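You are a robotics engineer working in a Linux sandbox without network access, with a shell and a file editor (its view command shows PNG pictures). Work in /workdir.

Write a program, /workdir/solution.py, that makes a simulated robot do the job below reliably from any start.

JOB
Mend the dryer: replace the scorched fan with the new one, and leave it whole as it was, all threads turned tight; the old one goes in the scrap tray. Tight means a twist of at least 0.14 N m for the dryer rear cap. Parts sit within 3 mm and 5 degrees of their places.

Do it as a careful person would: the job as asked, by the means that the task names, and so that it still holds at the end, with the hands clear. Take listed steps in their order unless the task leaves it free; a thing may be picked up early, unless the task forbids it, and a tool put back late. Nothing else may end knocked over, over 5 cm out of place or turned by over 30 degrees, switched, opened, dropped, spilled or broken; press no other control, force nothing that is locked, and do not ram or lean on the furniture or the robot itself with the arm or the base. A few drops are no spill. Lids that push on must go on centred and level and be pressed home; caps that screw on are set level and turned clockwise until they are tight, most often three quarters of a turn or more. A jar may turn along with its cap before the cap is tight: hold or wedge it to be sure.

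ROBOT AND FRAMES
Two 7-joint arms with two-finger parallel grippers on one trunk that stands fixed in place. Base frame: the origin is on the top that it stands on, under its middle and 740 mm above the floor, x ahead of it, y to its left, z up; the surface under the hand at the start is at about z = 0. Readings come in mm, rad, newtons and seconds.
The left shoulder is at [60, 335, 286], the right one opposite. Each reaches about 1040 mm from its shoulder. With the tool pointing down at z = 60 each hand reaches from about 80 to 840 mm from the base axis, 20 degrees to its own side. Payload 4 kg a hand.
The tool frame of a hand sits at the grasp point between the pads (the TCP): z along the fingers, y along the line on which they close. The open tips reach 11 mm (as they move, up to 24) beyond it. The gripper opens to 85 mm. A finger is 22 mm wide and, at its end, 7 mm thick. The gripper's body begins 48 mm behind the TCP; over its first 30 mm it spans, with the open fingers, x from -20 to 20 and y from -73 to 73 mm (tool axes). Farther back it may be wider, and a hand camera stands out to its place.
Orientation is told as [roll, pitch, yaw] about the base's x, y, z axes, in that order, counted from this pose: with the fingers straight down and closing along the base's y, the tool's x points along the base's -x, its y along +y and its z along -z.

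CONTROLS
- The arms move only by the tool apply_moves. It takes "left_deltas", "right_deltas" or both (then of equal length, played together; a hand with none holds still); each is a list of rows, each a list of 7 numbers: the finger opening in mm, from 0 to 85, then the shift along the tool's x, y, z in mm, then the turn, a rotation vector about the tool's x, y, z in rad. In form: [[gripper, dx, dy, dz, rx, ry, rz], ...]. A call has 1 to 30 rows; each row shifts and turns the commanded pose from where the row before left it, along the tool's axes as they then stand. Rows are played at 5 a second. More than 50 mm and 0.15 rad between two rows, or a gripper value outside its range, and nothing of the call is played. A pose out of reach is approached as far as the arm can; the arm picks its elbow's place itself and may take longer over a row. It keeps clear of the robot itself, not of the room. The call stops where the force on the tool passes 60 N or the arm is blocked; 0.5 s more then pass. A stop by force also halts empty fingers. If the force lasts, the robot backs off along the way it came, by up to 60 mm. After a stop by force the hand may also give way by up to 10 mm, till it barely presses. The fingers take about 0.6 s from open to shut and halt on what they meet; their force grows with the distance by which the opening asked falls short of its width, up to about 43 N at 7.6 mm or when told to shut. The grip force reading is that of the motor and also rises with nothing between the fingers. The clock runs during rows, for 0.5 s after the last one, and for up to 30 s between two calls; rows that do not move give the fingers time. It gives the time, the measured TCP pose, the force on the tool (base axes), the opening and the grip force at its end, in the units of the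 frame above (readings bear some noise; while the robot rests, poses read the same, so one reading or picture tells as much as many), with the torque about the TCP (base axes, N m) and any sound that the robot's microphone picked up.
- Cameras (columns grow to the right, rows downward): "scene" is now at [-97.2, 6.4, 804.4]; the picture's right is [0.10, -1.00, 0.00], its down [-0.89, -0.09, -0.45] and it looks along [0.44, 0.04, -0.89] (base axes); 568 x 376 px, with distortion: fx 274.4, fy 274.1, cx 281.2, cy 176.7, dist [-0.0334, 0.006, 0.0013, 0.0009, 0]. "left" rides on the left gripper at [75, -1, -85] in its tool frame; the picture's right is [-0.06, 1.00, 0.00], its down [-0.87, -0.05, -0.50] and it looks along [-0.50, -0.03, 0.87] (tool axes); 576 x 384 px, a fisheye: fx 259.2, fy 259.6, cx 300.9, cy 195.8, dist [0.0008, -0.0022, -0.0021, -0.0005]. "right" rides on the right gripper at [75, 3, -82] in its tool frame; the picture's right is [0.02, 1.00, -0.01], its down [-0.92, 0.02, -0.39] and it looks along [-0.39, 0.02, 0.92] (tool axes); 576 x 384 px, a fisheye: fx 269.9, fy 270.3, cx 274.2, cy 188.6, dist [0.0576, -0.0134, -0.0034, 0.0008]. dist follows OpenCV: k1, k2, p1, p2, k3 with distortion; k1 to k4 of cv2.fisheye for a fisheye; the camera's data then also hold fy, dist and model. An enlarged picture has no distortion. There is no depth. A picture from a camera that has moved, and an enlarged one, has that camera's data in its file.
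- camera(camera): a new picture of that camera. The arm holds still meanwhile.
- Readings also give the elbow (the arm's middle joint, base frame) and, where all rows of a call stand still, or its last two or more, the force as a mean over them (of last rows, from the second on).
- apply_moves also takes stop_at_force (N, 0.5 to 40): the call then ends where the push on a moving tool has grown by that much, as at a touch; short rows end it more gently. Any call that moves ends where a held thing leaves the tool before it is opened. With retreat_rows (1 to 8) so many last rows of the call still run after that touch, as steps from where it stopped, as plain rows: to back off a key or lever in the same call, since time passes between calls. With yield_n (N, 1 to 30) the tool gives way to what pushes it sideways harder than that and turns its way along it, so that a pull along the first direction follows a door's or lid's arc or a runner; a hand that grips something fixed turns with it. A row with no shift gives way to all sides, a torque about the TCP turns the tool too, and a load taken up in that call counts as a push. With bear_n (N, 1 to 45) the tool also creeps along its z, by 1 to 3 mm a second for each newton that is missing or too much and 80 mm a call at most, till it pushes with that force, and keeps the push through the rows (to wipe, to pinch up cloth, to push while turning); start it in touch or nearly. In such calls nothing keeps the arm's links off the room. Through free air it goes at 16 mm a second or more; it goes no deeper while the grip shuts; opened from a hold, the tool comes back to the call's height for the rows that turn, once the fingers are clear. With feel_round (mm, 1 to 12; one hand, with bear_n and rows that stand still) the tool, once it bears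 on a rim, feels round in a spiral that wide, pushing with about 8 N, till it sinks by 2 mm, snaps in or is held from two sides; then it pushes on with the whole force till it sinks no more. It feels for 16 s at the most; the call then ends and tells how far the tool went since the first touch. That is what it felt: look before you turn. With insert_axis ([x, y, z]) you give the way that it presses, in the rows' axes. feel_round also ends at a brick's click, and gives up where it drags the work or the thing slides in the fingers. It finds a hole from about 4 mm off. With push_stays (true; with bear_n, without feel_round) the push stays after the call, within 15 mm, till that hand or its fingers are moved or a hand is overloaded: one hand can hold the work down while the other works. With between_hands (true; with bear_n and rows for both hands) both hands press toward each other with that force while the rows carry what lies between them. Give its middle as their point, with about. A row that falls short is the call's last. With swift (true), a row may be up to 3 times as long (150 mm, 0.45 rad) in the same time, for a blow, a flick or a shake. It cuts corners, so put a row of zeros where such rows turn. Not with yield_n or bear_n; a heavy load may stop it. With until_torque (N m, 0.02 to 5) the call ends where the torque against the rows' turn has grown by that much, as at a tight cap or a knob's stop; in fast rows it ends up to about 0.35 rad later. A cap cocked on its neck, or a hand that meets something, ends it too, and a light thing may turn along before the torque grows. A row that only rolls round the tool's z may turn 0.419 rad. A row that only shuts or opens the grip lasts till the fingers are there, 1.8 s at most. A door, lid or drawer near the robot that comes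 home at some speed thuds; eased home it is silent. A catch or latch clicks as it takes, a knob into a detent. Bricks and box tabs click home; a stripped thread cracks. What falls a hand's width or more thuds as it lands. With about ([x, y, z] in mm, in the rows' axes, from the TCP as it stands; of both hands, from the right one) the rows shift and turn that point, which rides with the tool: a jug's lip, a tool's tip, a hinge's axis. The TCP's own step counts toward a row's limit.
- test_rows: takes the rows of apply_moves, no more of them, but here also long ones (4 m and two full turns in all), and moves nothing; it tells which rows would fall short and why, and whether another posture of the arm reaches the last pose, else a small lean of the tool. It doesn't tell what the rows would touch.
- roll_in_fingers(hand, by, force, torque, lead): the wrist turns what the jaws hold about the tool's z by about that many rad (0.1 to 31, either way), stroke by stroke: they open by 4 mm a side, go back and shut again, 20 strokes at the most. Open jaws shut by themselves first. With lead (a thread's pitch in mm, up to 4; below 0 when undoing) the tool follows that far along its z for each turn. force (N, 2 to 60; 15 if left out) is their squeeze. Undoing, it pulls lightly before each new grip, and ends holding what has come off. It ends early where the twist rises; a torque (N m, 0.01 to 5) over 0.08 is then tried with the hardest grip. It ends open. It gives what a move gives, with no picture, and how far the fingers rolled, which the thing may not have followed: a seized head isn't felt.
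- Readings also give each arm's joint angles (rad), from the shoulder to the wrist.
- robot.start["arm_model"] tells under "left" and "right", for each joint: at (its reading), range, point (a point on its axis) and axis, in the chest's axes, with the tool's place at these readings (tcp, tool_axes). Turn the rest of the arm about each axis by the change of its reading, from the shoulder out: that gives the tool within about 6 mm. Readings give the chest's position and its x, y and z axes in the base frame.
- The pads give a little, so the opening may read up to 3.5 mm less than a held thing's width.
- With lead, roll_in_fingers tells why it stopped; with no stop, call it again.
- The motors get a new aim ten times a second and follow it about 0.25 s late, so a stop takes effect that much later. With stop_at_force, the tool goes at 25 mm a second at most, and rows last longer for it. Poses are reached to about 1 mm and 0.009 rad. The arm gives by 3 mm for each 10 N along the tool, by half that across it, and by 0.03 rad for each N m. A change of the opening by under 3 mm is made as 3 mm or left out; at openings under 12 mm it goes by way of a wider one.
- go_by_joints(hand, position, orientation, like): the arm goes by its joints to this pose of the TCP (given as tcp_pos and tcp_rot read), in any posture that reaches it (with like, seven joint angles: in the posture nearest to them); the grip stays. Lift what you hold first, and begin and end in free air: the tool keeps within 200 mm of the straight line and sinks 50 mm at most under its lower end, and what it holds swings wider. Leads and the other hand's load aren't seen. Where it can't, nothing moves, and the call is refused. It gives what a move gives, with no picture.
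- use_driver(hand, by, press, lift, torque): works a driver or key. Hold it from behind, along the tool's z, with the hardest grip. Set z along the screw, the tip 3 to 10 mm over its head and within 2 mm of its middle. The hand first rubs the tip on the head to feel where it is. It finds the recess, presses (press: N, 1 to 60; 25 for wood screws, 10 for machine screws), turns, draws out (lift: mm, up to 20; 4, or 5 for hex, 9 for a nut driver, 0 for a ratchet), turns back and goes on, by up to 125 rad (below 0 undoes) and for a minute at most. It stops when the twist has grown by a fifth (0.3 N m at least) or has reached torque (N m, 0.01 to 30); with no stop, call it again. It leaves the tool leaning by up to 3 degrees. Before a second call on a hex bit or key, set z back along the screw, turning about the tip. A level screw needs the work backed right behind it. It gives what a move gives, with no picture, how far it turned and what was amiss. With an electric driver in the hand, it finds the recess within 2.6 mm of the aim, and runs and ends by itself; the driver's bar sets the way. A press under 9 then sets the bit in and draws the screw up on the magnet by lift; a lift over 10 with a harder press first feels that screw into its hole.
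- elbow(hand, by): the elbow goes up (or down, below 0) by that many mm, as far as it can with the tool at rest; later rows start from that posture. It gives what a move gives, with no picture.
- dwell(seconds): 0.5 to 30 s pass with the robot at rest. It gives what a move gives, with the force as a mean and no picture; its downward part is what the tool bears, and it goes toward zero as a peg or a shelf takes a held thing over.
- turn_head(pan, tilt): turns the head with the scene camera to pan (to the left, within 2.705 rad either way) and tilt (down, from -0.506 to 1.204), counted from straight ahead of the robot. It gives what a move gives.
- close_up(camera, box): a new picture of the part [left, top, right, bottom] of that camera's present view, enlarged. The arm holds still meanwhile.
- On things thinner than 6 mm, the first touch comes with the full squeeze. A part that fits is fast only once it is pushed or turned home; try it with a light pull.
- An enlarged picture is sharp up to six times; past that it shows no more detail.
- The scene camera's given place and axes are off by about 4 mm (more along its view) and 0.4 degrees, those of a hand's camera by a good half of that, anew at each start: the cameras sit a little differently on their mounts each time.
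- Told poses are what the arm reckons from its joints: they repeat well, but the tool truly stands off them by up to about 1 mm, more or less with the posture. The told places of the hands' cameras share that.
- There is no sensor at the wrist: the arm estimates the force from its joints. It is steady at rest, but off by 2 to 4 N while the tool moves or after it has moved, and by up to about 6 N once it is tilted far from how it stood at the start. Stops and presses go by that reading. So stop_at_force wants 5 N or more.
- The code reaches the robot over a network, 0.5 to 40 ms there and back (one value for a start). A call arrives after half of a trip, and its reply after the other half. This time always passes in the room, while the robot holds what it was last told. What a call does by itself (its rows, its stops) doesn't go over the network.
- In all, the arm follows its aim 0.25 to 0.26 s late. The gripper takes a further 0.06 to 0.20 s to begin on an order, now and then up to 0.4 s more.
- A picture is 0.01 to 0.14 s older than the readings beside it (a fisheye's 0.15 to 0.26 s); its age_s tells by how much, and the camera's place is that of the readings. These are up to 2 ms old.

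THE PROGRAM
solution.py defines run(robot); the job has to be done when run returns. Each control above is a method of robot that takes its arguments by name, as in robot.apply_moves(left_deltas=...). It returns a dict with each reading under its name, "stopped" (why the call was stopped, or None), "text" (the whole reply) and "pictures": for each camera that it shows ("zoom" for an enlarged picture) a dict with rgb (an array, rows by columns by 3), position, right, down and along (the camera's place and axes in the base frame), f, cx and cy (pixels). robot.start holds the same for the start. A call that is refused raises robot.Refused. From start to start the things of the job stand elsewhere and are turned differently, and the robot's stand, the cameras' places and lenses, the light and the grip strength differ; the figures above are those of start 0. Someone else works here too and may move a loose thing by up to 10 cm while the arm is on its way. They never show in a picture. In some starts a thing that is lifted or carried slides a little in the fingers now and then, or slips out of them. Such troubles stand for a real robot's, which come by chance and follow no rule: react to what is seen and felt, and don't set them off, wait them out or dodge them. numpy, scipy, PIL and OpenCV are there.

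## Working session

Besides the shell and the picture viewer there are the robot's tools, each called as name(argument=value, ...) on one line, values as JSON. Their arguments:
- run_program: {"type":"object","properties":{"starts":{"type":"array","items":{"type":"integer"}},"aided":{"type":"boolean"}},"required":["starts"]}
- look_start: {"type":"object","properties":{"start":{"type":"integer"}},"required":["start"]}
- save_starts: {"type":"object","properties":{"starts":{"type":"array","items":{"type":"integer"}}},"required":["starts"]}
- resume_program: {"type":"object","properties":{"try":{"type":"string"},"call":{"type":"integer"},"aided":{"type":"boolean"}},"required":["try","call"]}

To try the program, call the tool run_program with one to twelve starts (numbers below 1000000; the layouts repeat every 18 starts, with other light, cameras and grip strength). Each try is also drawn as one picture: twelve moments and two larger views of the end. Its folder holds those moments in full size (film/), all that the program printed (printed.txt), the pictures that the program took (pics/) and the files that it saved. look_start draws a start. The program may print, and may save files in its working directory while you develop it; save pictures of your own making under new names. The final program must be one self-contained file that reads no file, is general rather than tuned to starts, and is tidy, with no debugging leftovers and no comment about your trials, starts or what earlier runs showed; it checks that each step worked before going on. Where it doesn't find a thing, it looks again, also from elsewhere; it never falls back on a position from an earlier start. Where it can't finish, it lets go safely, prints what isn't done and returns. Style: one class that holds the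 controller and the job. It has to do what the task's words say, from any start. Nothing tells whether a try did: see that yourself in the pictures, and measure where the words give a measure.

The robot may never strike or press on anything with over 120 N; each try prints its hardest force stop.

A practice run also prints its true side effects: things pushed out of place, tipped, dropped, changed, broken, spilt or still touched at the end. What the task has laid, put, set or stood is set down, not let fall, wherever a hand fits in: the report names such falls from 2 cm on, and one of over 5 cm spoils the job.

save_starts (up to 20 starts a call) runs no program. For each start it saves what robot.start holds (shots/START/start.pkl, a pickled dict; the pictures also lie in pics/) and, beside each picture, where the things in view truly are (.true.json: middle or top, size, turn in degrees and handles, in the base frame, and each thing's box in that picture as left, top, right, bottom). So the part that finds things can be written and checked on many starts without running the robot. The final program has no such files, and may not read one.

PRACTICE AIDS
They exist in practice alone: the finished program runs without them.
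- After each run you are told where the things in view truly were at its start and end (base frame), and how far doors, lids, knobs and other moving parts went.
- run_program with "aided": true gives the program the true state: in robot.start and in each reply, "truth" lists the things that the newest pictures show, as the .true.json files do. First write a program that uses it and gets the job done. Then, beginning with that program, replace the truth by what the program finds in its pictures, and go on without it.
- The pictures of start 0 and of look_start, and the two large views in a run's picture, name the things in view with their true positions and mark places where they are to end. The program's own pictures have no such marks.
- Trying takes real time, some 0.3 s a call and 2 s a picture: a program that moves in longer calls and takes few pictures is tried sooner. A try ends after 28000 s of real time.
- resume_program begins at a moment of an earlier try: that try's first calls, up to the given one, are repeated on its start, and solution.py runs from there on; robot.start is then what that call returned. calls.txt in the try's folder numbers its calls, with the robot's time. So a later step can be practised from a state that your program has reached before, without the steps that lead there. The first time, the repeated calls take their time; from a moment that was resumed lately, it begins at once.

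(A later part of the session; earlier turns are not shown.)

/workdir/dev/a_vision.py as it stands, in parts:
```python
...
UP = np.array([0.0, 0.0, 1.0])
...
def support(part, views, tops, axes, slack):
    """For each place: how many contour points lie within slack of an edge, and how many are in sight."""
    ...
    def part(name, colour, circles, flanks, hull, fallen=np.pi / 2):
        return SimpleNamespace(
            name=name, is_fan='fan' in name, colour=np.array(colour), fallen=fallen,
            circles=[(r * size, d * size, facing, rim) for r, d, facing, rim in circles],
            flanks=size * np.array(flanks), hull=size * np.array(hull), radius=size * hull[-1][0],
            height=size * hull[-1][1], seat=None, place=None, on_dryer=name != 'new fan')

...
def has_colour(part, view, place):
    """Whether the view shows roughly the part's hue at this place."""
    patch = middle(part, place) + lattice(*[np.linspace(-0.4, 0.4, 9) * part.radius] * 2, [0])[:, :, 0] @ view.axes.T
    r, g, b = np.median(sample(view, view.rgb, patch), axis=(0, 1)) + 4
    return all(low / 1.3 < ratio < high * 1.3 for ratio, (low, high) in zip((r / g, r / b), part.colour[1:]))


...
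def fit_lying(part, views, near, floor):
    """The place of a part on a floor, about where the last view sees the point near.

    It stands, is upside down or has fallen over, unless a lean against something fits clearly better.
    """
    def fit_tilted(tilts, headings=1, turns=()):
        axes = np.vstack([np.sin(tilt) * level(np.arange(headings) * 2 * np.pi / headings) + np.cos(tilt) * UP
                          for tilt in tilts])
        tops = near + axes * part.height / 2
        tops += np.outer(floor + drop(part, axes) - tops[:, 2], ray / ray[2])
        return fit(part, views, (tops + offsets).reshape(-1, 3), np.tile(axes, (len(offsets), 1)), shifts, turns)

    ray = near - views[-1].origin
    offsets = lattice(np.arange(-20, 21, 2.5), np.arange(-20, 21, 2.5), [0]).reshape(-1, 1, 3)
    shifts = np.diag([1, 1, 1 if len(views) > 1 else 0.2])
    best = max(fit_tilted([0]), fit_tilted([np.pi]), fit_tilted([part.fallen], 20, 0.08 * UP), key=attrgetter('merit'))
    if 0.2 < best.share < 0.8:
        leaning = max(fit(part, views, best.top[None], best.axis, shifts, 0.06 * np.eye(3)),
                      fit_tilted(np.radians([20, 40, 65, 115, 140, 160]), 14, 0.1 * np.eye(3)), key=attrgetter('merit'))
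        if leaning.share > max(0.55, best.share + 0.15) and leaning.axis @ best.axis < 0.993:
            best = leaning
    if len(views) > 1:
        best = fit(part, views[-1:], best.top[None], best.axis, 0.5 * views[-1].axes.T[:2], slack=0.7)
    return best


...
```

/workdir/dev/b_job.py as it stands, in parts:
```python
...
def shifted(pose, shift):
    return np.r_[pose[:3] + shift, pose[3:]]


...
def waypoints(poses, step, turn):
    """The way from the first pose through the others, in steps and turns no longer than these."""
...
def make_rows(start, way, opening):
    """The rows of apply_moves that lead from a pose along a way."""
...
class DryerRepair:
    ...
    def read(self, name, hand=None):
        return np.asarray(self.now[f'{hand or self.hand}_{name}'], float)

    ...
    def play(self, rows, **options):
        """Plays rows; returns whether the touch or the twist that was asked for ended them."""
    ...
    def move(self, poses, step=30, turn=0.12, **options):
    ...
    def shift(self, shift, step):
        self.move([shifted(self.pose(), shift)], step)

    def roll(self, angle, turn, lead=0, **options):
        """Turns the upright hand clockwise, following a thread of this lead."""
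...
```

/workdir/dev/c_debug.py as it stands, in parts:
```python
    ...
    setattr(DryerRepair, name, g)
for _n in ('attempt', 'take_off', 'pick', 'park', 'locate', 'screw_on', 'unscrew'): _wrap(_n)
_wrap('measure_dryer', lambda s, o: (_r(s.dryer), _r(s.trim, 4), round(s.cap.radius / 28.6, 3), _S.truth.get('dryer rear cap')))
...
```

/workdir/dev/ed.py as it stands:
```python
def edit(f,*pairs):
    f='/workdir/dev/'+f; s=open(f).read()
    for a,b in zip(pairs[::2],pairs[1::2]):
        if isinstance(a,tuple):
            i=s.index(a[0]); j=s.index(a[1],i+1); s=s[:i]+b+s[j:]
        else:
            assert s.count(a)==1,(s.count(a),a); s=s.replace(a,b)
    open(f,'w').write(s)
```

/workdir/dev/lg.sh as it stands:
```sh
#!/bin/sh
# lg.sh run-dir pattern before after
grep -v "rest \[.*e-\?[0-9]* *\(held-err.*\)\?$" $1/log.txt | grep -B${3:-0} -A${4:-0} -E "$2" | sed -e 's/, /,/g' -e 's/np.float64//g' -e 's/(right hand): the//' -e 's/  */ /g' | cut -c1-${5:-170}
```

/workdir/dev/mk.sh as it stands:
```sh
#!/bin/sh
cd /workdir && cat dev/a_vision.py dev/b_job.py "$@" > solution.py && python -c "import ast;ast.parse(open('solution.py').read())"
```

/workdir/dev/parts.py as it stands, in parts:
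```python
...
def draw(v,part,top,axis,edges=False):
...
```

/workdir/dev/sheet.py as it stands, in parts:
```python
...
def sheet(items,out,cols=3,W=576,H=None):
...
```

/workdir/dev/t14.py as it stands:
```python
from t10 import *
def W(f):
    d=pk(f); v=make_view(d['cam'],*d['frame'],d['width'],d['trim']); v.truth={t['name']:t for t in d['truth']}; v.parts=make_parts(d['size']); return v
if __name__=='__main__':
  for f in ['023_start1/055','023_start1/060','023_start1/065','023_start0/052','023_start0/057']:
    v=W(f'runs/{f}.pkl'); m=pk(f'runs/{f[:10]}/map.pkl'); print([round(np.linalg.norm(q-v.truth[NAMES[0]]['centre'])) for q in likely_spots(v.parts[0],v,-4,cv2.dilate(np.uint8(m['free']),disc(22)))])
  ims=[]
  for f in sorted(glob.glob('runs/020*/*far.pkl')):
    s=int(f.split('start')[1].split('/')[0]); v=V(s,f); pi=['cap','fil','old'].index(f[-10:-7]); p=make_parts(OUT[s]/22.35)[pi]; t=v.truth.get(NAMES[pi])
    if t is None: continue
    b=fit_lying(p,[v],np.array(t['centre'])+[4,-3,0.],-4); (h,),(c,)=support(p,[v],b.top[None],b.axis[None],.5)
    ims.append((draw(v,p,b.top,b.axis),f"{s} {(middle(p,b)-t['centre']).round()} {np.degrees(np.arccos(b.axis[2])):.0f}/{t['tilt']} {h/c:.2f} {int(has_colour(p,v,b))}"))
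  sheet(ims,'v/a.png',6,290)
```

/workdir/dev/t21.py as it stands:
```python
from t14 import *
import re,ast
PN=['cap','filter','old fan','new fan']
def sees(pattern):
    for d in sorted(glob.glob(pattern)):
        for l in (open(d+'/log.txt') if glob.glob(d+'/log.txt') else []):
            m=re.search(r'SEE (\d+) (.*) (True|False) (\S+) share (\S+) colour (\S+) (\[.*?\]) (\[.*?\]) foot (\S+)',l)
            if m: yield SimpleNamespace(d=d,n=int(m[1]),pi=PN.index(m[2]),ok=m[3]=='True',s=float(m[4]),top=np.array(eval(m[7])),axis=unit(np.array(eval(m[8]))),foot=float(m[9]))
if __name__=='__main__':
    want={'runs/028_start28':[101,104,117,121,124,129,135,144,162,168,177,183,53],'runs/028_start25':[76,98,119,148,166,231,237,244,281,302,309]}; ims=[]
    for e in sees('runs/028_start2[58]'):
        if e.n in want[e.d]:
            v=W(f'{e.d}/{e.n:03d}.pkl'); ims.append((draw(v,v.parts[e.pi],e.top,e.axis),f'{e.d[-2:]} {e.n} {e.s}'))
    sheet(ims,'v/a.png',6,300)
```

run_program(starts=[37,38,39,40,41,42,43,44,45,46], aided=true)

```text
start 37: the program ran to its end; ended at 373 s after 333 calls; force stops 0; side effects: mend fan old was dropped, not set down; picture: runs/032_start37/film.png
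truly, at the start (base frame, mm): new fan middle [147.0, 246.0, 9.0], turned 141.0 degrees; dryer rear cap middle [196.0, 113.0, 172.0], turned -141.0 degrees; scrap tray top [121.0, -192.0, 3.0], turned -93.0 degrees; dryer repair leaflet middle [423.0, 322.0, 136.0], turned -90.0 degrees; comb nozzle box middle [470.0, -283.0, 48.0], turned -101.0 degrees
truly, at the end (base frame, mm): 
drops new fan old fan
Trying to put the scorched fan in the tray: the old fan slipped out of the fingers.
Trying to put the scorched fan in the tray: there is no room for the hand with the old fan.
Trying to put the scorched fan in the tray: there is no room for the hand with the old fan.
Trying to put the scorched fan in the tray: there is no room for the hand with the old fan.
Trying to put the scorched fan in the tray: there is no room for the hand with the old fan.
Trying to put the scorched fan in the tray: there is no room for the hand with the old fan.
Trying to put the scorched fan in the tray: there is no room for the hand with the old fan.
Not done: put the scorched fan in the tray; press on the new fan; put back the filter; screw the cap on tight; make sure that the scorched fan is still in the tray.

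start 38: the program ran to its end; ended at 799 s after 547 calls; force stops 0; side effects: mend fan old was dropped, not set down; picture: runs/032_start38/film.png
truly, at the start (base frame, mm): new fan middle [205.0, 290.0, 3.0], turned -54.0 degrees; dryer rear cap middle [214.0, 104.0, 172.0], turned -101.0 degrees; scrap tray top [88.0, -188.0, -3.0], turned -109.0 degrees; dryer repair leaflet middle [461.0, 210.0, 120.0], turned -112.0 degrees
truly, at the end (base frame, mm): new fan middle [214.0, 104.0, 172.0], turned -95.0 degrees; dryer rear cap middle [214.0, 104.0, 172.0], turned -48.0 degrees; scorched fan middle [94.0, -154.0, 7.0], turned -84.0 degrees; scrap tray top [88.0, -188.0, -3.0], turned -109.0 degrees; scrap tray middle [88.0, -188.0, 7.0], turned -109.0 degrees; comb nozzle box middle [408.0, -378.0, 44.0], turned -102.0 degrees
drops old fan filter
Trying to take off the filter: the filter slipped out of the fingers.
Trying to put the scorched fan in the tray: the old fan slipped out of the fingers.
Trying to press on the new fan: the new fan is no longer there.
The dryer is mended.

start 39: the program ran to its end; ended at 934 s after 704 calls; force stops 0; side effects: none; picture: runs/032_start39/film.png
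truly, at the start (base frame, mm): new fan middle [260.0, 313.0, 4.0], turned -155.0 degrees; dryer rear cap middle [347.0, 173.0, 160.0], turned 24.0 degrees; scrap tray top [262.0, -104.0, -2.0], turned -111.0 degrees; dryer repair leaflet middle [579.0, 433.0, 128.0], turned -91.0 degrees; scrap tray middle [262.0, -104.0, 8.0], turned -111.0 degrees; comb nozzle box middle [563.0, -245.0, 43.0], turned -146.0 degrees
truly, at the end (base frame, mm): new fan middle [347.0, 173.0, 160.0], turned 151.0 degrees; dryer rear cap middle [347.0, 173.0, 159.0], turned 127.0 degrees; scorched fan middle [260.0, -103.0, 8.0], turned -39.0 degrees; scrap tray top [262.0, -104.0, -2.0], turned -111.0 degrees; scrap tray middle [262.0, -104.0, 8.0], turned -111.0 degrees; comb nozzle box middle [563.0, -245.0, 43.0], turned -146.0 degrees
drops new fan cap
Trying to take off the cap: the cap slipped out of the fingers.
Trying to put the scorched fan in the tray: the old fan slipped out of the fingers.
Trying to put the scorched fan in the tray: the old fan slipped out of the fingers.
Trying to press on the new fan: the new fan slipped out of the fingers.
Trying to press on the new fan: the arm fell short of where it was sent.
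Trying to press on the new fan: the arm fell short of where it was sent.
The dryer is mended.

start 40: the program ran to its end; ended at 1028 s after 761 calls; force stops 0; side effects: none; picture: runs/032_start40/film.png
truly, at the start (base frame, mm): new fan middle [197.0, 270.0, 10.0], turned 51.0 degrees; dryer rear cap middle [148.0, 99.0, 179.0], turned -176.0 degrees; scrap tray top [66.0, -180.0, 3.0], turned -90.0 degrees; dryer repair leaflet middle [396.0, 392.0, 136.0], turned -104.0 degrees; comb nozzle box middle [358.0, -338.0, 53.0], turned -131.0 degrees
truly, at the end (base frame, mm): new fan middle [148.0, 99.0, 178.0], turned 86.0 degrees; dryer rear cap middle [148.0, 99.0, 177.0], turned 0.0 degrees; scorched fan middle [58.0, -204.0, 14.0], turned -160.0 degrees; scrap tray top [66.0, -180.0, 3.0], turned -90.0 degrees; scrap tray middle [66.0, -180.0, 13.0], turned -90.0 degrees
drops filter new fan
Trying to take off the filter: the filter slipped out of the fingers.
Trying to press on the new fan: the new fan slipped out of the fingers.
The dryer is mended.

start 41: the program ran to its end; ended at 649 s after 454 calls; force stops 0; side effects: none; picture: runs/032_start41/film.png
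truly, at the start (base frame, mm): new fan middle [209.0, 254.0, 8.0], turned -76.0 degrees; dryer rear cap middle [286.0, 139.0, 162.0], turned -52.0 degrees; scrap tray top [195.0, -137.0, 2.0], turned -87.0 degrees; dryer repair leaflet middle [496.0, 461.0, 133.0], turned -107.0 degrees
truly, at the end (base frame, mm): new fan middle [286.0, 139.0, 160.0], turned -136.0 degrees; dryer rear cap middle [286.0, 139.0, 159.0], turned 23.0 degrees; scorched fan middle [195.0, -135.0, 11.0], turned -124.0 degrees; scrap tray top [195.0, -137.0, 2.0], turned -87.0 degrees; scrap tray middle [195.0, -137.0, 12.0], turned -87.0 degrees; comb nozzle box middle [440.0, -361.0, 45.0], turned -157.0 degrees
drops new fan filter
Trying to take off the filter: the filter slipped out of the fingers.
Trying to press on the new fan: the new fan slipped out of the fingers.
The dryer is mended.

start 42: the program ran to its end; ended at 731 s after 502 calls; force stops 0; side effects: none; picture: runs/032_start42/film.png
truly, at the start (base frame, mm): new fan middle [413.0, 197.0, 3.0], turned 104.0 degrees; dryer rear cap middle [308.0, 96.0, 167.0], turned -126.0 degrees; scrap tray top [82.0, -127.0, -3.0], turned -127.0 degrees; comb nozzle box middle [321.0, -379.0, 45.0], turned -107.0 degrees; dryer repair leaflet middle [628.0, 158.0, 131.0], turned -124.0 degrees
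truly, at the end (base frame, mm): new fan middle [308.0, 96.0, 168.0], turned 93.0 degrees; dryer rear cap middle [308.0, 96.0, 167.0], turned 20.0 degrees; scorched fan middle [64.0, -149.0, 7.0], turned -137.0 degrees; scrap tray top [82.0, -127.0, -3.0], turned -127.0 degrees; scrap tray middle [82.0, -127.0, 7.0], turned -127.0 degrees; comb nozzle box middle [321.0, -379.0, 45.0], turned -107.0 degrees; diffuser nozzle box middle [176.0, -515.0, 59.0], turned -165.0 degrees
drops filter new fan
Trying to take off the filter: the filter slipped out of the fingers.
Trying to press on the new fan: the new fan slipped out of the fingers.
The dryer is mended.

start 43: the program ran to its end; ended at 2441 s after 1840 calls; force stops 0; side effects: none; picture: runs/032_start43/film.png
truly, at the start (base frame, mm): new fan middle [139.0, 197.0, 3.0], turned 61.0 degrees; dryer rear cap middle [186.0, 91.0, 163.0], turned -83.0 degrees; scrap tray top [161.0, -222.0, -3.0], turned -76.0 degrees; dryer repair leaflet middle [349.0, 302.0, 120.0], turned -89.0 degrees; comb nozzle box middle [515.0, -314.0, 30.0], turned 46.0 degrees; scrap tray middle [161.0, -222.0, 7.0], turned -76.0 degrees
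truly, at the end (base frame, mm): dryer filter middle [186.0, 91.0, 164.0], turned -79.0 degrees; new fan middle [186.0, 91.0, 164.0], turned 114.0 degrees; dryer rear cap middle [578.0, -275.0, 15.0], turned 120.0 degrees; scorched fan middle [155.0, -225.0, 7.0], turned -126.0 degrees; scrap tray top [161.0, -222.0, -3.0], turned -76.0 degrees; diffuser nozzle box middle [510.0, -429.0, 68.0], turned -32.0 degrees; sponge puff box middle [595.0, -673.0, 42.0], turned -78.0 degrees; comb nozzle box middle [515.0, -314.0, 30.0], turned 46.0 degrees
drops cap new fan
Trying to take off the cap: the cap slipped out of the fingers.
Trying to press on the new fan: the new fan slipped out of the fingers.
Trying to screw the cap on tight: the cap is no longer there.
Trying to screw the cap on tight: the cap is no longer there.
Trying to screw the cap on tight: the cap is no longer there.
Trying to screw the cap on tight: the cap is no longer there.
Trying to screw the cap on tight: the cap is no longer there.
Trying to screw the cap on tight: the cap is no longer there.
Trying to screw the cap on tight: the cap is no longer there.
Not done: screw the cap on tight; make sure that the scorched fan is still in the tray.

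start 44: the program ran to its end; ended at 1152 s after 1191 calls; force stops 0; side effects: none; picture: runs/032_start44/film.png
truly, at the start (base frame, mm): new fan middle [176.0, 302.0, 8.0], turned -58.0 degrees; dryer rear cap middle [206.0, 140.0, 182.0], turned -96.0 degrees; scrap tray top [123.0, -158.0, 2.0], turned -95.0 degrees; dryer repair leaflet middle [458.0, 303.0, 141.0], turned -103.0 degrees
truly, at the end (base frame, mm): dryer filter middle [366.0, -82.0, 14.0], turned -126.0 degrees; new fan middle [402.0, -121.0, 19.0], turned 169.0 degrees; dryer rear cap middle [343.0, -216.0, 21.0], turned 174.0 degrees; scorched fan middle [118.0, -180.0, 12.0], turned -151.0 degrees; scrap tray top [123.0, -158.0, 2.0], turned -95.0 degrees; diffuser nozzle box middle [455.0, -474.0, 72.0], turned -94.0 degrees; comb nozzle box middle [420.0, -307.0, 24.0], turned -123.0 degrees
drops cap new fan
Trying to take off the cap: the cap slipped out of the fingers.
Trying to press on the new fan: the new fan slipped out of the fingers.
Trying to press on the new fan: the fingers missed the new fan.
Trying to press on the new fan: there is no room for the hand with the new fan.
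Trying to press on the new fan: there is no room for the hand with the new fan.
Trying to press on the new fan: there is no room for the hand with the new fan.
Trying to press on the new fan: there is no room for the hand with the new fan.
Trying to press on the new fan: there is no room for the hand with the new fan.
Not done: press on the new fan; put back the filter; screw the cap on tight; make sure that the scorched fan is still in the tray.

start 45: the program ran to its end; ended at 817 s after 608 calls; force stops 0; side effects: none; picture: runs/032_start45/film.png
truly, at the start (base frame, mm): new fan middle [358.0, 101.0, 9.0], turned 80.0 degrees; dryer rear cap middle [269.0, 27.0, 172.0], turned -123.0 degrees; scrap tray top [34.0, -183.0, 3.0], turned -124.0 degrees; dryer repair leaflet middle [550.0, 69.0, 130.0], turned -125.0 degrees
truly, at the end (base frame, mm): new fan middle [269.0, 27.0, 173.0], turned 39.0 degrees; dryer rear cap middle [269.0, 27.0, 172.0], turned -41.0 degrees; scorched fan middle [20.0, -210.0, 13.0], turned -110.0 degrees; scrap tray top [34.0, -183.0, 3.0], turned -124.0 degrees; scrap tray middle [34.0, -183.0, 13.0], turned -124.0 degrees
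drops new fan cap
Trying to take off the cap: the cap slipped out of the fingers.
Trying to press on the new fan: the new fan is no longer there.
Trying to press on the new fan: the new fan slipped out of the fingers.
Trying to put back the filter: the filter slipped out of the fingers.
Trying to put back the filter: the filter has slid in the fingers.
The dryer is mended.

start 46: the program ran to its end; ended at 868 s after 638 calls; force stops 0; side effects: none; picture: runs/032_start46/film.png
truly, at the start (base frame, mm): new fan middle [154.0, 109.0, 2.0], turned -133.0 degrees; dryer rear cap middle [204.0, 205.0, 158.0], turned -82.0 degrees; scrap tray top [188.0, -84.0, -4.0], turned -79.0 degrees; comb nozzle box middle [541.0, -142.0, 45.0], turned -101.0 degrees; dryer repair leaflet middle [285.0, 555.0, 130.0], turned -92.0 degrees; scrap tray middle [188.0, -84.0, 6.0], turned -79.0 degrees
truly, at the end (base frame, mm): new fan middle [204.0, 205.0, 159.0], turned -5.0 degrees; dryer rear cap middle [204.0, 205.0, 158.0], turned -14.0 degrees; scorched fan middle [189.0, -85.0, 8.0], turned 24.0 degrees; scrap tray top [188.0, -84.0, -4.0], turned -79.0 degrees; scrap tray middle [188.0, -84.0, 6.0], turned -79.0 degrees; comb nozzle box middle [541.0, -142.0, 45.0], turned -101.0 degrees
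drops new fan old fan
Trying to put the scorched fan in the tray: the old fan slipped out of the fingers.
Trying to press on the new fan: the new fan slipped out of the fingers.
The dryer is mended.
```

```bash
cd /workdir && cat > dev/nat.py <<'EOF'
import glob,re,sys
for d in sorted(glob.glob(sys.argv[1])):
    try: L=open(d+'/log.txt').read().split('\n')
    except FileNotFoundError: continue
    t0=None
    for i,l in enumerate(L):
        if 'TROUBLE' in l and 'slipped' in l and not any('DROPPED' in x for x in L[i-3:i]):
            j=i-1
            while not ('clamp' in L[j]): j-=1
            m=re.match(r' *(\d+) (\S+) (\[.*?\])',L[i-1]); m0=re.match(r' *(\d+) (\S+) (\[.*?\])',L[j])
            print(d[5:],l.split('the ')[1][:8],'t',m[1],'held for',int(m[1])-int(m0[1]),m[2][-28:],m[3],re.findall(r'STOP row \d+',L[i-1]))
EOF
python dev/nat.py 'runs/0[23]*'; dev/lg.sh runs/032_start37 "SEE.*old fan True|< map" | grep -v "^--" | head -6; grep -A3 "DROPPED\|slipped" runs/032_start39/log.txt | grep -c . 
```

```text
025_start7 filter s t 201 held for 9 park/set_down/approach [374.3, -70.6, 259.9] ['STOP row 13']
026_start16 filter s t 582 held for 9 fetch/park/set_down/touch [193.6, 169.6, 49.2] ['STOP row 7']
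027_start9 filter s t 309 held for 109 park/set_down/approach [197.4, 167.2, 269.3] ['STOP row 9']
028_start21 old fan  t 213 held for 3 hold/slide/zoom/rest [346.0, 173.3, 206.1] ['STOP row 1']
028_start25 new fan  t 305 held for 3 mount/fetch/pick [138.9, 196.3, 152.9] ['STOP row 11']
028_start28 new fan  t 535 held for 4 mount/fetch/pick [102.4, 107.1, 147.1] ['STOP row 11']
028_start29 old fan  t 441 held for 4 scrap/take_off/shift [284.1, 234.4, 235.7] ['STOP row 3']
030_start30 new fan  t 354 held for 12 L:park/set_down/approach [348.3, -153.7, 135.4] ['STOP row 7']
031_start31 filter s t 510 held for 8 park/set_down/approach [490.0, -22.9, 261.3] ['STOP row 13']
032_start39 old fan  t 283 held for 3 scrap/pick [339.3, -404.5, 84.1] ['STOP row 6']
032_start45 filter s t 515 held for 4 mount/fetch/pick [384.8, -229.4, 149.1] ['STOP row 11']
 < map_room (-3,-575,[120.7,-193.5,-4.0],2104,-4.0) 5.6s
 SEE 27 old fan True 0.91 share 0.90 colour True [196.0,113.1,179.8] [0.0,0.0,1.0] foot 160.2 ERR [0.0,0.1,-1.0] tilt 0/0
 SEE 32 old fan True 1.06 share 1.03 colour True [137.1,-1.4,-2.3] [0.0,0.0,-1.0] foot -2.3 ERR [0.1,0.6,-1.5] tilt 180/176
 SEE 35 old fan True 1.04 share 1.01 colour True [128.2,-5.1,2.0] [-0.48,-0.21,-0.85] foot -1.6 ERR [-4.0,-1.1,1.4] tilt 148/176
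 SEE 36 old fan True 1.05 share 1.02 colour True [128.0,-3.8,1.8] [-0.49,-0.15,-0.86] foot -1.7 ERR [-4.1,-0.4,1.3] tilt 149/176
 SEE 39 old fan True 1.02 share 0.99 colour True [137.0,-0.7,-2.5] [0.0,0.0,-1.0] foot -2.5 ERR [-0.0,1.3,-1.6] tilt 180/176
16
```

```bash
cd /workdir && dev/lg.sh runs/032_start39 "fell short" 4 1 210; dev/lg.sh runs/032_start44 "missed" 6 0 190;  dev/lg.sh runs/032_start44 "SEE.*new fan True|TROUBLE" | grep -v "^--" | sed -n '/missed/,$p' | head -5
```

```text
 > approach new fan
 541 pick/approach [426.6,-131.8,280.7] F [-0.2,-1.9,0.9] Tz -0.08 g 85.3 0.1 q [0.1,1.3,-1.3] e-44 
 544 pick/approach [423.8,-130.8,86.6] F [-1.7,1.4,2.4] Tz -0.11 g 57.1 0.0 q [0.3,0.7,-1.5] e-58 
 < approach ('right',[423.8,-130.8,86.6,-3.84,0.0,0.0],'room',(0.84)) 0.1s
 546 fetch/pick/settle [425.1,-130.7,66.5] F [-1.8,0.0,2.8] Tz -0.1 g 57.1 0.0 q [0.3,0.6,-1.5] e-57 
 548 fetch/pick/close_on [425.8,-131.0,31.5] F [-0.7,-1.2,1.6] Tz -0.05 g 57.1 0.1 q [0.3,0.5,-1.5] e-54 {'stop_at_force': 12} 
 TROUBLE the fingers missed the new fan
 TROUBLE the fingers missed the new fan
 SEE 198 new fan True 0.66 share 0.66 colour True [399.8,-140.5,1.0] [0.1,-0.37,-0.92] foot -1.8 ERR [-3.3,-15.6,-8.3] tilt 157/90
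 SEE 199 new fan True 0.71 share 0.71 colour True [400.0,-140.4,0.8] [0.1,-0.37,-0.92] foot -2.0 ERR [-3.0,-15.5,-8.5] tilt 158/90
 TROUBLE there is no room for the hand with the new fan
 SEE 296 new fan True 0.70 share 0.70 colour True [399.7,-140.3,0.6] [0.09,-0.36,-0.93] foot -2.2 ERR [-3.2,-15.5,-8.7] tilt 158/90
```

```bash
cd /workdir && dev/lg.sh runs/032_start39 "press_fan" 3 2 175 | cut -c1-140 | awk 'NR<6 || NR%2==0' | head -40; dev/lg.sh runs/032_start44 "SEE.*new fan True|< appr|DROPPED|< slide" 0 0 130| grep -v "^--" | sed -n '/DROPPED new/,$p' | head -14
```

```text
 443 mount/settle [346.3,173.2,209.4] F [-0.2,-1.5,0.5] Tz -0.05 g 13.3 44.1 q [-0.1,1.3,0.1] e13 held-err [-79.6,144.9,-177.8]
 446 mount/touch [346.2,173.5,187.2] F [1.2,-1.4,1.1] Tz 0.18 g 13.3 43.8 q [-0.1,1.2,0.1] e14 {'stop_at_force': 6} STOP row 14 force on the
 447 mount/touch [346.2,173.4,187.2] F [1.0,-1.7,1.5] Tz 0.17 g 13.3 44.3 q [-0.1,1.2,0.1] e14 {'stop_at_force': 6} STOP row 4 force on the 
 448 mount/press_fan/shift [346.3,173.4,187.1] F [0.6,-2.4,4.4] Tz 0.17 g 13.3 44.2 q [-0.1,1.2,0.1] e14 
 450 mount/press_fan/shift [346.3,173.4,187.1] F [0.2,-3.2,7.5] Tz 0.18 g 13.3 43.8 q [-0.1,1.2,0.1] e14 
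 451 mount/press_fan/shift [346.4,173.3,187.0] F [-0.1,-2.2,10.1] Tz 0.18 g 13.3 43.8 q [-0.1,1.2,0.1] e13 
 453 mount/press_fan/shift [346.4,173.2,187.0] F [0.2,-2.7,15.8] Tz 0.18 g 13.3 43.8 q [-0.1,1.2,0.1] e13 
 455 mount/press_fan/shift [346.4,173.1,186.9] F [-1.2,-3.4,21.6] Tz 0.18 g 13.3 43.4 q [-0.1,1.2,0.1] e13 
 457 mount/press_fan/shift [346.4,173.0,186.8] F [-0.9,-3.4,27.0] Tz 0.15 g 13.3 44.0 q [-0.1,1.2,0.1] e13 
 459 mount/press_fan/shift [346.1,172.5,185.9] F [-0.4,-1.7,30.1] Tz 0.15 g 13.3 43.9 q [-0.1,1.2,0.1] e13 HEARD snap 
 464 withdraw [346.4,172.4,256.0] F [1.1,-1.2,0.0] Tz -0.11 g 25.2 0.2 q [-0.1,1.4,0.1] e10 
--
 529 mount/touch [346.7,173.5,187.2] F [0.7,-1.5,0.3] Tz -0.02 g 12.7 43.5 q [-0.1,1.2,0.1] e9 {'stop_at_force': 6} STOP row 4 force on the 
 531 mount/press_fan/shift [346.7,173.5,187.0] F [-1.4,-3.7,3.5] Tz 0.0 g 12.7 44.1 q [-0.1,1.2,0.1] e8 
 533 mount/press_fan/shift [346.6,173.4,187.0] F [-0.9,-2.5,8.7] Tz 0.01 g 12.7 44.2 q [-0.1,1.2,0.1] e8 
 536 mount/press_fan/shift [346.6,173.3,186.9] F [-0.3,-3.0,14.3] Tz 0.01 g 12.7 43.5 q [-0.1,1.2,0.1] e8 
 538 mount/press_fan/shift [346.6,173.2,186.8] F [-1.5,-3.4,20.3] Tz 0.01 g 12.7 44.1 q [-0.1,1.2,0.1] e8 
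 540 mount/press_fan/shift [346.5,173.1,186.7] F [-1.8,-3.4,25.5] Tz 0.0 g 12.7 43.6 q [-0.1,1.2,0.1] e8 
 542 mount/press_fan/shift [346.6,172.9,186.6] F [-1.2,-3.9,29.2] Tz 0.01 g 12.7 43.6 q [-0.1,1.2,0.1] e8 
 545 mount/press_fan/shift [346.8,173.1,186.0] F [-0.9,-2.8,1.0] Tz -0.07 g 12.7 43.7 q [-0.1,1.2,0.0] e8 
 > take_off new fan
 616 mount/settle [346.2,173.3,209.7] F [0.6,0.2,0.1] Tz 0.04 g 13.3 43.4 q [-0.1,1.3,0.0] e6 held-err [-79.0,143.7,-179.5]
 621 mount/touch [346.6,173.3,187.1] F [1.5,-0.8,1.0] Tz 0.0 g 13.3 43.9 q [-0.1,1.2,0.0] e5 {'stop_at_force': 6} STOP row 4 force on the to
 623 mount/press_fan/shift [346.8,173.2,187.0] F [0.9,-0.7,6.7] Tz 0.0 g 13.3 43.7 q [-0.1,1.2,0.0] e5 
 625 mount/press_fan/shift [346.8,173.2,187.0] F [-0.3,-2.5,12.8] Tz -0.01 g 13.3 43.5 q [-0.1,1.2,0.0] e5 
 627 mount/press_fan/shift [346.8,173.1,186.9] F [-1.4,-2.8,18.5] Tz -0.01 g 13.3 43.6 q [-0.1,1.2,0.0] e5 
 630 mount/press_fan/shift [346.6,173.0,186.8] F [-1.6,-3.0,23.8] Tz 0.01 g 13.3 43.6 q [-0.1,1.2,0.0] e4 
 632 mount/press_fan/shift [346.2,172.7,185.9] F [-1.1,-3.1,28.1] Tz 0.0 g 13.3 43.3 q [-0.1,1.2,0.0] e5 HEARD snap 
 636 mount/look_into_dryer/travel [346.1,172.4,220.4] F [0.2,-0.5,-0.5] Tz 0.08 g 25.2 0.0 q [-0.0,1.3,0.0] e4 
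 DROPPED new fan
 SEE 145 new fan True 0.66 share 0.66 colour True [434.6,-139.1,5.6] [0.59,-0.5,-0.63] foot -5.0 ERR [8.4,-15.8,-6.8] tilt 129/90
 < approach ('right',[423.8,-130.8,86.6,-3.84,0.0,0.0],'room',(0.84)) 0.1s
 SEE 198 new fan True 0.66 share 0.66 colour True [399.8,-140.5,1.0] [0.1,-0.37,-0.92] foot -1.8 ERR [-3.3,-15.6,-8.3] tilt 157/90
 SEE 199 new fan True 0.71 share 0.71 colour True [400.0,-140.4,0.8] [0.1,-0.37,-0.92] foot -2.0 ERR [-3.0,-15.5,-8.5] tilt 158/90
 SEE 296 new fan True 0.70 share 0.70 colour True [399.7,-140.3,0.6] [0.09,-0.36,-0.93] foot -2.2 ERR [-3.2,-15.5,-8.7] tilt 158/9
 SEE 345 new fan True 0.69 share 0.69 colour True [400.0,-140.5,0.6] [0.09,-0.37,-0.93] foot -2.2 ERR [-2.9,-15.6,-8.7] tilt 158/9
 SEE 359 new fan True 0.63 share 0.56 colour True [403.3,-109.6,22.3] [0.17,0.98,0.06] foot -0.4 ERR [-0.5,1.0,2.6] tilt 86/90
 SEE 394 new fan True 0.68 share 0.68 colour True [399.9,-140.5,0.7] [0.09,-0.38,-0.92] foot -2.2 ERR [-3.0,-15.6,-8.6] tilt 157/9
 SEE 443 new fan True 0.72 share 0.72 colour True [400.0,-140.3,0.6] [0.09,-0.36,-0.93] foot -2.1 ERR [-3.0,-15.5,-8.6] tilt 158/9
```

```bash
cd /workdir && cat > /tmp/e.py <<'EOF'
from ed import edit
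edit('b_job.py',
'''        self.move([shifted(self.pose(), shift)], step)

    def roll''', '''        """Shifts the hand's aim a short way; where the hand is held back, it presses or pulls the harder."""
        pose = self.pose()
        self.play(make_rows(pose, waypoints([pose, shifted(pose, shift)], step, 1), self.opening))

    def roll''')
edit('a_vision.py', '''    best = max(fit_tilted([0]), fit_tilted([np.pi]), fit_tilted([part.fallen], 20, 0.08 * UP), key=attrgetter('merit'))
''', '''    fallen = [fit_tilted([tilt], 20, 0.08 * UP) for tilt in {np.pi / 2, part.fallen}]
    best = max(fit_tilted([0]), fit_tilted([np.pi]), *fallen, key=attrgetter('merit'))
''')
EOF
PYTHONPATH=dev python /tmp/e.py && dev/mk.sh && cat > dev/t26.py <<'EOF'
from t21 import *
for pi in range(4):
    L=[e for p in ('runs/02[5-8]_*','runs/03*') for e in sees(p) if e.foot>100 and e.pi==pi]
    print(PN[pi],len(L),'ok',sorted(e.s for e in L if e.ok)[:8],'not',sorted((e.s,e.d[5:],e.n) for e in L if not e.ok)[-5:])
for n in (145,198,199,296,345,359,394,443):
    v=W(f'runs/032_start44/{n:03d}.pkl'); p=v.parts[3]; e=[e for e in sees('runs/032_start44') if e.n==n][0]
    b=fit_lying(p,[v],e.top-e.axis*p.height/2,-2); print(n,b.top.round(),b.axis.round(2),round(b.share,2))
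EOF
python dev/t26.py
```

```text
cap 90 ok [0.93, 0.94, 0.95, 0.95, 0.96, 0.96, 0.96, 0.96] not []
filter 93 ok [0.71, 0.79, 0.8, 0.84, 0.85, 0.86, 0.87, 0.87] not []
old fan 56 ok [0.81, 0.83, 0.86, 0.86, 0.87, 0.87, 0.87, 0.87] not []
new fan 61 ok [0.69, 0.73, 0.75, 0.76, 0.77, 0.8, 0.82, 0.83] not [(0.49, '030_start33', 45), (0.51, '032_start41', 51), (0.53, '032_start39', 78), (0.54, '032_start39', 77), (0.54, '032_start41', 50)]
145 [ 414. -110.   19.] [-0.36  0.93  0.  ] 0.63
198 [ 402. -112.   19.] [0.18 0.98 0.  ] 0.56
199 [ 402. -112.   19.] [0.17 0.99 0.  ] 0.59
296 [ 402. -112.   19.] [0.2  0.98 0.  ] 0.59
345 [ 402. -112.   19.] [0.17 0.99 0.  ] 0.58
359 [ 404. -110.   19.] [0.19 0.98 0.  ] 0.53
394 [ 402. -112.   19.] [0.18 0.98 0.  ] 0.57
443 [ 402. -112.   19.] [0.21 0.98 0.  ] 0.6
```

```bash
cd /workdir && cat > dev/t26.py <<'EOF'
from t21 import *
L=sorted([e for p in ('runs/02[5-8]_*','runs/03*') for e in sees(p) if e.foot>100 and e.pi==3],key=lambda e:e.s); ims=[]
for e in L[:14]:
    v=W(f'{e.d}/{e.n:03d}.pkl'); p=v.parts[3]; o=[]
    for c in p.circles[:3]:
        (h,),(k,)=support(SimpleNamespace(circles=[c],flanks=[]),[v],e.top[None],e.axis[None],.5); o.append(round(float(h/max(k,1)),2))
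    print(e.d[5:],e.n,e.s,o,has_colour(v.parts[2],v,e)); ims.append((draw(v,p,e.top,e.axis),str(e.s)))
sheet(ims[1:11:1],'v/a.png',5,300)
EOF
python dev/t26.py
```

```text
032_start40 52 0.44 [0.03, 0.04, 0.82] False
031_start35 56 0.45 [0.06, 0.02, 0.86] False
031_start35 55 0.46 [0.0, 0.01, 0.91] False
032_start45 68 0.46 [0.04, 0.03, 0.85] False
030_start32 55 0.47 [0.03, 0.01, 0.89] False
030_start32 56 0.47 [0.06, 0.05, 0.86] False
032_start45 67 0.47 [0.02, 0.01, 0.9] False
030_start33 44 0.48 [0.04, 0.01, 0.93] False
032_start40 51 0.48 [0.05, 0.02, 0.89] False
030_start33 45 0.49 [0.05, 0.11, 0.88] False
032_start41 51 0.51 [0.06, 0.02, 0.97] False
032_start39 78 0.53 [0.05, 0.01, 1.0] False
032_start39 77 0.54 [0.05, 0.01, 1.03] False
032_start41 50 0.54 [0.06, 0.01, 1.03] False
```

View /workdir/v/a.png

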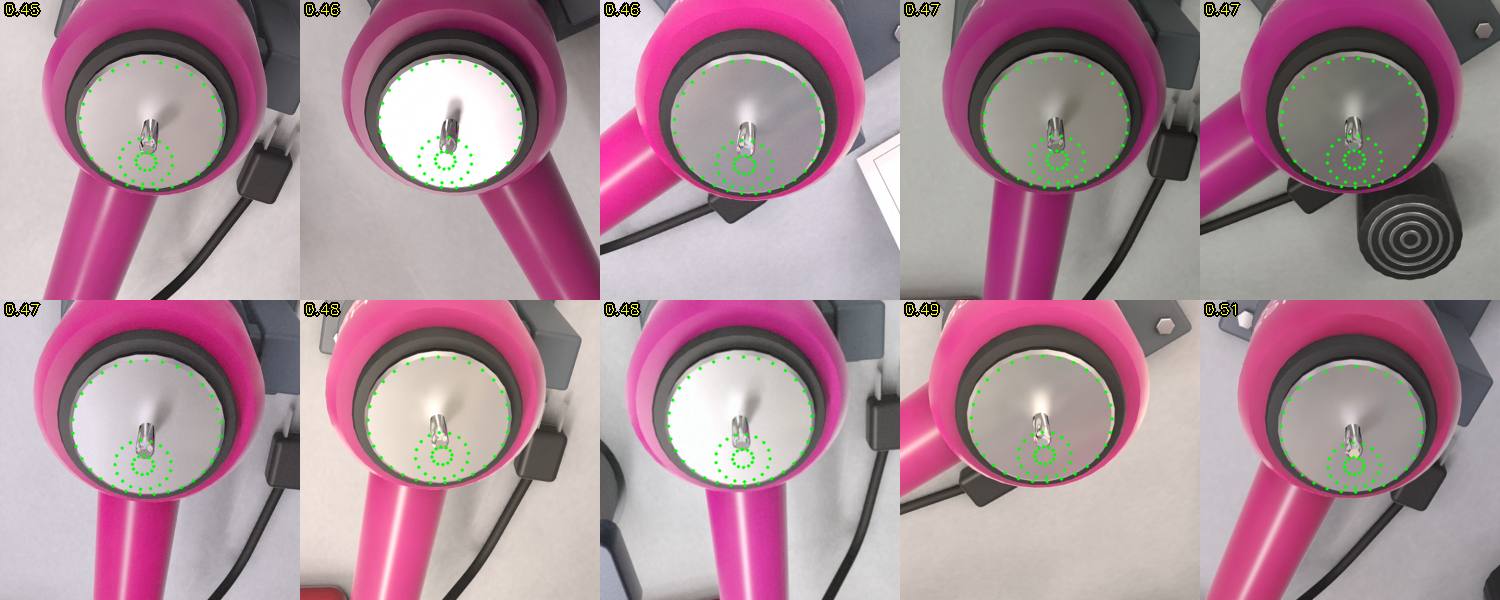

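```bash
cd /workdir && sed -i "s/for _n in ('attempt', 'take_off',/for _n in ('attempt', 'mount', 'scrap', 'take_off',/" dev/c_debug.py && dev/mk.sh dev/c_debug.py
```

```text
(no output)
```

run_program(starts=[47,48,49,50,51,52,53,54,55,56,57,58], aided=true)

```text
start 47: the program ran to its end; ended at 244 s after 165 calls; force stops 0; side effects: none; picture: runs/033_start47/film.png
truly, at the start (base frame, mm): new fan middle [222.0, 340.0, 1.0], turned 43.0 degrees; dryer rear cap middle [283.0, 235.0, 174.0], turned 101.0 degrees; scrap tray top [274.0, -81.0, -5.0], turned -78.0 degrees; scrap tray middle [274.0, -81.0, 5.0], turned -78.0 degrees; dryer repair leaflet middle [494.0, 451.0, 120.0], turned -80.0 degrees
truly, at the end (base frame, mm): dryer filter middle [426.0, -137.0, 7.0], turned -119.0 degrees; new fan middle [222.0, 340.0, 1.0], turned 43.0 degrees; dryer rear cap middle [498.0, -49.0, 13.0], turned 116.0 degrees; scorched fan middle [283.0, 235.0, 174.0], turned -88.0 degrees; scrap tray top [274.0, -81.0, -5.0], turned -78.0 degrees
Trying to put the scorched fan in the tray: stopped in row 4 (right hand): the arm was blocked; the commanded pose is now the measured one.
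Trying to put the scorched fan in the tray: stopped in row 6 (right hand): the arm was blocked; the commanded pose is now the measured one.
Trying to put the scorched fan in the tray: stopped in row 6 (right hand): the arm was blocked; the commanded pose is now the measured one.
Trying to put the scorched fan in the tray: stopped in row 6 (right hand): the arm was blocked; the commanded pose is now the measured one.
Trying to put the scorched fan in the tray: stopped in row 6 (right hand): the arm was blocked; the commanded pose is now the measured one.
Trying to put the scorched fan in the tray: stopped in row 6 (right hand): the arm was blocked; the commanded pose is now the measured one.
Trying to put the scorched fan in the tray: stopped in row 6 (right hand): the arm was blocked; the commanded pose is now the measured one.
Trying to put down what the hand holds: the old fan slipped out of the fingers.
Not done: put the scorched fan in the tray; press on the new fan; put back the filter; screw the cap on tight; make sure that the scorched fan is still in the tray.

start 48: the program ran to its end; ended at 696 s after 509 calls; force stops 0; side effects: none; picture: runs/033_start48/film.png
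truly, at the start (base frame, mm): new fan middle [137.0, -53.0, 4.0], turned -143.0 degrees; dryer rear cap middle [167.0, 136.0, 168.0], turned -85.0 degrees; scrap tray top [148.0, -172.0, -3.0], turned -85.0 degrees; dryer repair leaflet middle [344.0, 407.0, 121.0], turned -99.0 degrees; comb nozzle box middle [472.0, -266.0, 48.0], turned -57.0 degrees
truly, at the end (base frame, mm): dryer rear cap middle [167.0, 136.0, 168.0], turned -75.0 degrees; scorched fan middle [144.0, -175.0, 7.0], turned -133.0 degrees; scrap tray top [148.0, -172.0, -3.0], turned -85.0 degrees; scrap tray middle [148.0, -172.0, 7.0], turned -85.0 degrees; comb nozzle box middle [472.0, -266.0, 48.0], turned -57.0 degrees
The dryer is mended.

start 49: the program ran to its end; ended at 590 s after 391 calls; force stops 0; side effects: none; picture: runs/033_start49/film.png
truly, at the start (base frame, mm): new fan middle [217.0, 108.0, 3.0], turned 32.0 degrees; dryer rear cap middle [312.0, 147.0, 164.0], turned 46.0 degrees; scrap tray top [222.0, -160.0, -3.0], turned -107.0 degrees; scrap tray middle [222.0, -160.0, 6.0], turned -107.0 degrees
truly, at the end (base frame, mm): new fan middle [312.0, 147.0, 164.0], turned -50.0 degrees; dryer rear cap middle [312.0, 147.0, 164.0], turned 56.0 degrees; scorched fan middle [224.0, -160.0, 7.0], turned -108.0 degrees; scrap tray top [222.0, -160.0, -3.0], turned -107.0 degrees; scrap tray middle [222.0, -160.0, 6.0], turned -107.0 degrees
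The dryer is mended.

start 50: the program ran to its end; ended at 580 s after 389 calls; force stops 0; side effects: none; picture: runs/033_start50/film.png
truly, at the start (base frame, mm): new fan middle [357.0, 135.0, 7.0], turned -119.0 degrees; dryer rear cap middle [259.0, 26.0, 181.0], turned -129.0 degrees; scrap tray top [30.0, -180.0, 0.0], turned -118.0 degrees; dryer repair leaflet middle [618.0, 111.0, 131.0], turned -125.0 degrees
truly, at the end (base frame, mm): new fan middle [259.0, 26.0, 181.0], turned -117.0 degrees; dryer rear cap middle [259.0, 26.0, 181.0], turned -97.0 degrees; scorched fan middle [39.0, -178.0, 11.0], turned -18.0 degrees; scrap tray top [30.0, -180.0, 0.0], turned -118.0 degrees; scrap tray middle [30.0, -180.0, 10.0], turned -118.0 degrees; comb nozzle box middle [221.0, -459.0, 49.0], turned -92.0 degrees
The dryer is mended.

start 51: the program ran to its end; ended at 502 s after 343 calls; force stops 0; side effects: none; picture: runs/033_start51/film.png
truly, at the start (base frame, mm): new fan middle [252.0, 133.0, 7.0], turned -63.0 degrees; dryer rear cap middle [205.0, 9.0, 166.0], turned 163.0 degrees; scrap tray top [6.0, -192.0, 1.0], turned -113.0 degrees; dryer repair leaflet middle [505.0, 93.0, 120.0], turned -119.0 degrees
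truly, at the end (base frame, mm): new fan middle [205.0, 9.0, 165.0], turned -64.0 degrees; dryer rear cap middle [205.0, 9.0, 165.0], turned 22.0 degrees; scorched fan middle [5.0, -193.0, 11.0], turned -30.0 degrees; scrap tray top [6.0, -192.0, 1.0], turned -113.0 degrees; scrap tray middle [6.0, -192.0, 11.0], turned -113.0 degrees; comb nozzle box middle [214.0, -485.0, 44.0], turned -166.0 degrees
The dryer is mended.

start 52: the program ran to its end; ended at 517 s after 349 calls; force stops 0; side effects: none; picture: runs/033_start52/film.png
truly, at the start (base frame, mm): new fan middle [414.0, 125.0, 6.0], turned 126.0 degrees; dryer rear cap middle [311.0, 73.0, 164.0], turned 41.0 degrees; scrap tray top [90.0, -103.0, 0.0], turned -145.0 degrees; dryer repair leaflet middle [620.0, 52.0, 123.0], turned -134.0 degrees
truly, at the end (base frame, mm): new fan middle [311.0, 73.0, 164.0], turned 106.0 degrees; dryer rear cap middle [311.0, 73.0, 164.0], turned -68.0 degrees; scorched fan middle [90.0, -104.0, 10.0], turned -124.0 degrees; scrap tray top [90.0, -103.0, 0.0], turned -145.0 degrees; scrap tray middle [90.0, -103.0, 10.0], turned -145.0 degrees; comb nozzle box middle [271.0, -431.0, 43.0], turned -135.0 degrees
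The dryer is mended.

start 53: the program ran to its end; ended at 559 s after 379 calls; force stops 0; side effects: none; picture: runs/033_start53/film.png
truly, at the start (base frame, mm): new fan middle [271.0, 199.0, 7.0], turned 27.0 degrees; dryer rear cap middle [191.0, 93.0, 159.0], turned -77.0 degrees; scrap tray top [191.0, -235.0, 2.0], turned -88.0 degrees; dryer repair leaflet middle [292.0, 481.0, 126.0], turned -68.0 degrees
truly, at the end (base frame, mm): new fan middle [191.0, 93.0, 160.0], turned 6.0 degrees; dryer rear cap middle [191.0, 93.0, 159.0], turned 31.0 degrees; scorched fan middle [181.0, -233.0, 11.0], turned -168.0 degrees; scrap tray top [191.0, -235.0, 2.0], turned -88.0 degrees; scrap tray middle [191.0, -235.0, 12.0], turned -88.0 degrees; comb nozzle box middle [542.0, -280.0, 33.0], turned -146.0 degrees
The dryer is mended.

start 54: the program ran to its end; ended at 613 s after 414 calls; force stops 0; side effects: none; picture: runs/033_start54/film.png
truly, at the start (base frame, mm): new fan middle [89.0, 195.0, 10.0], turned 41.0 degrees; dryer rear cap middle [190.0, 160.0, 169.0], turned -154.0 degrees; scrap tray top [96.0, -143.0, 4.0], turned -101.0 degrees; dryer repair leaflet middle [406.0, 378.0, 131.0], turned -89.0 degrees; comb nozzle box middle [386.0, -278.0, 37.0], turned 151.0 degrees
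truly, at the end (base frame, mm): new fan middle [190.0, 160.0, 168.0], turned -85.0 degrees; dryer rear cap middle [190.0, 160.0, 167.0], turned -78.0 degrees; scorched fan middle [90.0, -170.0, 13.0], turned -87.0 degrees; scrap tray top [96.0, -143.0, 4.0], turned -101.0 degrees; scrap tray middle [96.0, -143.0, 13.0], turned -101.0 degrees; comb nozzle box middle [386.0, -278.0, 37.0], turned 151.0 degrees; diffuser nozzle box middle [383.0, -425.0, 75.0], turned -63.0 degrees
Trying to put back the filter: the filter is not home.
The dryer is mended.

start 55: the program ran to its end; ended at 654 s after 439 calls; force stops 0; side effects: none; picture: runs/033_start55/film.png
truly, at the start (base frame, mm): new fan middle [147.0, 246.0, 9.0], turned 141.0 degrees; dryer rear cap middle [196.0, 113.0, 172.0], turned -141.0 degrees; scrap tray top [121.0, -192.0, 3.0], turned -93.0 degrees; dryer repair leaflet middle [423.0, 322.0, 136.0], turned -90.0 degrees; comb nozzle box middle [470.0, -283.0, 48.0], turned -101.0 degrees
truly, at the end (base frame, mm): new fan middle [196.0, 113.0, 171.0], turned -129.0 degrees; dryer rear cap middle [196.0, 113.0, 170.0], turned 43.0 degrees; scorched fan middle [124.0, -222.0, 13.0], turned -61.0 degrees; scrap tray top [121.0, -192.0, 3.0], turned -93.0 degrees; scrap tray middle [121.0, -192.0, 12.0], turned -93.0 degrees
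Trying to put back the filter: the filter has slid in the fingers.
The dryer is mended.

start 56: the program ran to its end; ended at 654 s after 448 calls; force stops 0; side effects: none; picture: runs/033_start56/film.png
truly, at the start (base frame, mm): new fan middle [205.0, 290.0, 3.0], turned -54.0 degrees; dryer rear cap middle [214.0, 104.0, 172.0], turned -101.0 degrees; scrap tray top [88.0, -188.0, -3.0], turned -109.0 degrees; dryer repair leaflet middle [461.0, 210.0, 120.0], turned -112.0 degrees
truly, at the end (base frame, mm): new fan middle [214.0, 104.0, 172.0], turned -61.0 degrees; dryer rear cap middle [214.0, 104.0, 172.0], turned 90.0 degrees; scorched fan middle [77.0, -190.0, 7.0], turned -163.0 degrees; scrap tray top [88.0, -188.0, -3.0], turned -109.0 degrees; scrap tray middle [88.0, -188.0, 7.0], turned -109.0 degrees; comb nozzle box middle [408.0, -378.0, 44.0], turned -102.0 degrees
Trying to screw the cap on tight: the cap has slid in the fingers.
Trying to screw the cap on tight: the cap has slid in the fingers.
The dryer is mended.

start 57: the program ran to its end; ended at 508 s after 374 calls; force stops 0; side effects: none; picture: runs/033_start57/film.png
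truly, at the start (base frame, mm): new fan middle [260.0, 313.0, 4.0], turned -155.0 degrees; dryer rear cap middle [347.0, 173.0, 160.0], turned 24.0 degrees; scrap tray top [262.0, -104.0, -2.0], turned -111.0 degrees; dryer repair leaflet middle [579.0, 433.0, 128.0], turned -91.0 degrees; scrap tray middle [262.0, -104.0, 8.0], turned -111.0 degrees
truly, at the end (base frame, mm): new fan middle [347.0, 173.0, 160.0], turned -173.0 degrees; dryer rear cap middle [347.0, 173.0, 159.0], turned -15.0 degrees; scorched fan middle [262.0, -104.0, 8.0], turned -128.0 degrees; scrap tray top [262.0, -104.0, -2.0], turned -111.0 degrees; scrap tray middle [262.0, -104.0, 8.0], turned -111.0 degrees; comb nozzle box middle [563.0, -245.0, 43.0], turned -146.0 degrees
The dryer is mended.

start 58: the program ran to its end; ended at 551 s after 372 calls; force stops 0; side effects: none; picture: runs/033_start58/film.png
truly, at the start (base frame, mm): new fan middle [197.0, 270.0, 10.0], turned 51.0 degrees; dryer rear cap middle [148.0, 99.0, 179.0], turned -176.0 degrees; scrap tray top [66.0, -180.0, 3.0], turned -90.0 degrees; dryer repair leaflet middle [396.0, 392.0, 136.0], turned -104.0 degrees
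truly, at the end (base frame, mm): new fan middle [148.0, 99.0, 178.0], turned 103.0 degrees; dryer rear cap middle [148.0, 99.0, 177.0], turned -2.0 degrees; scorched fan middle [56.0, -203.0, 14.0], turned -168.0 degrees; scrap tray top [66.0, -180.0, 3.0], turned -90.0 degrees; scrap tray middle [66.0, -180.0, 13.0], turned -90.0 degrees
The dryer is mended.
```

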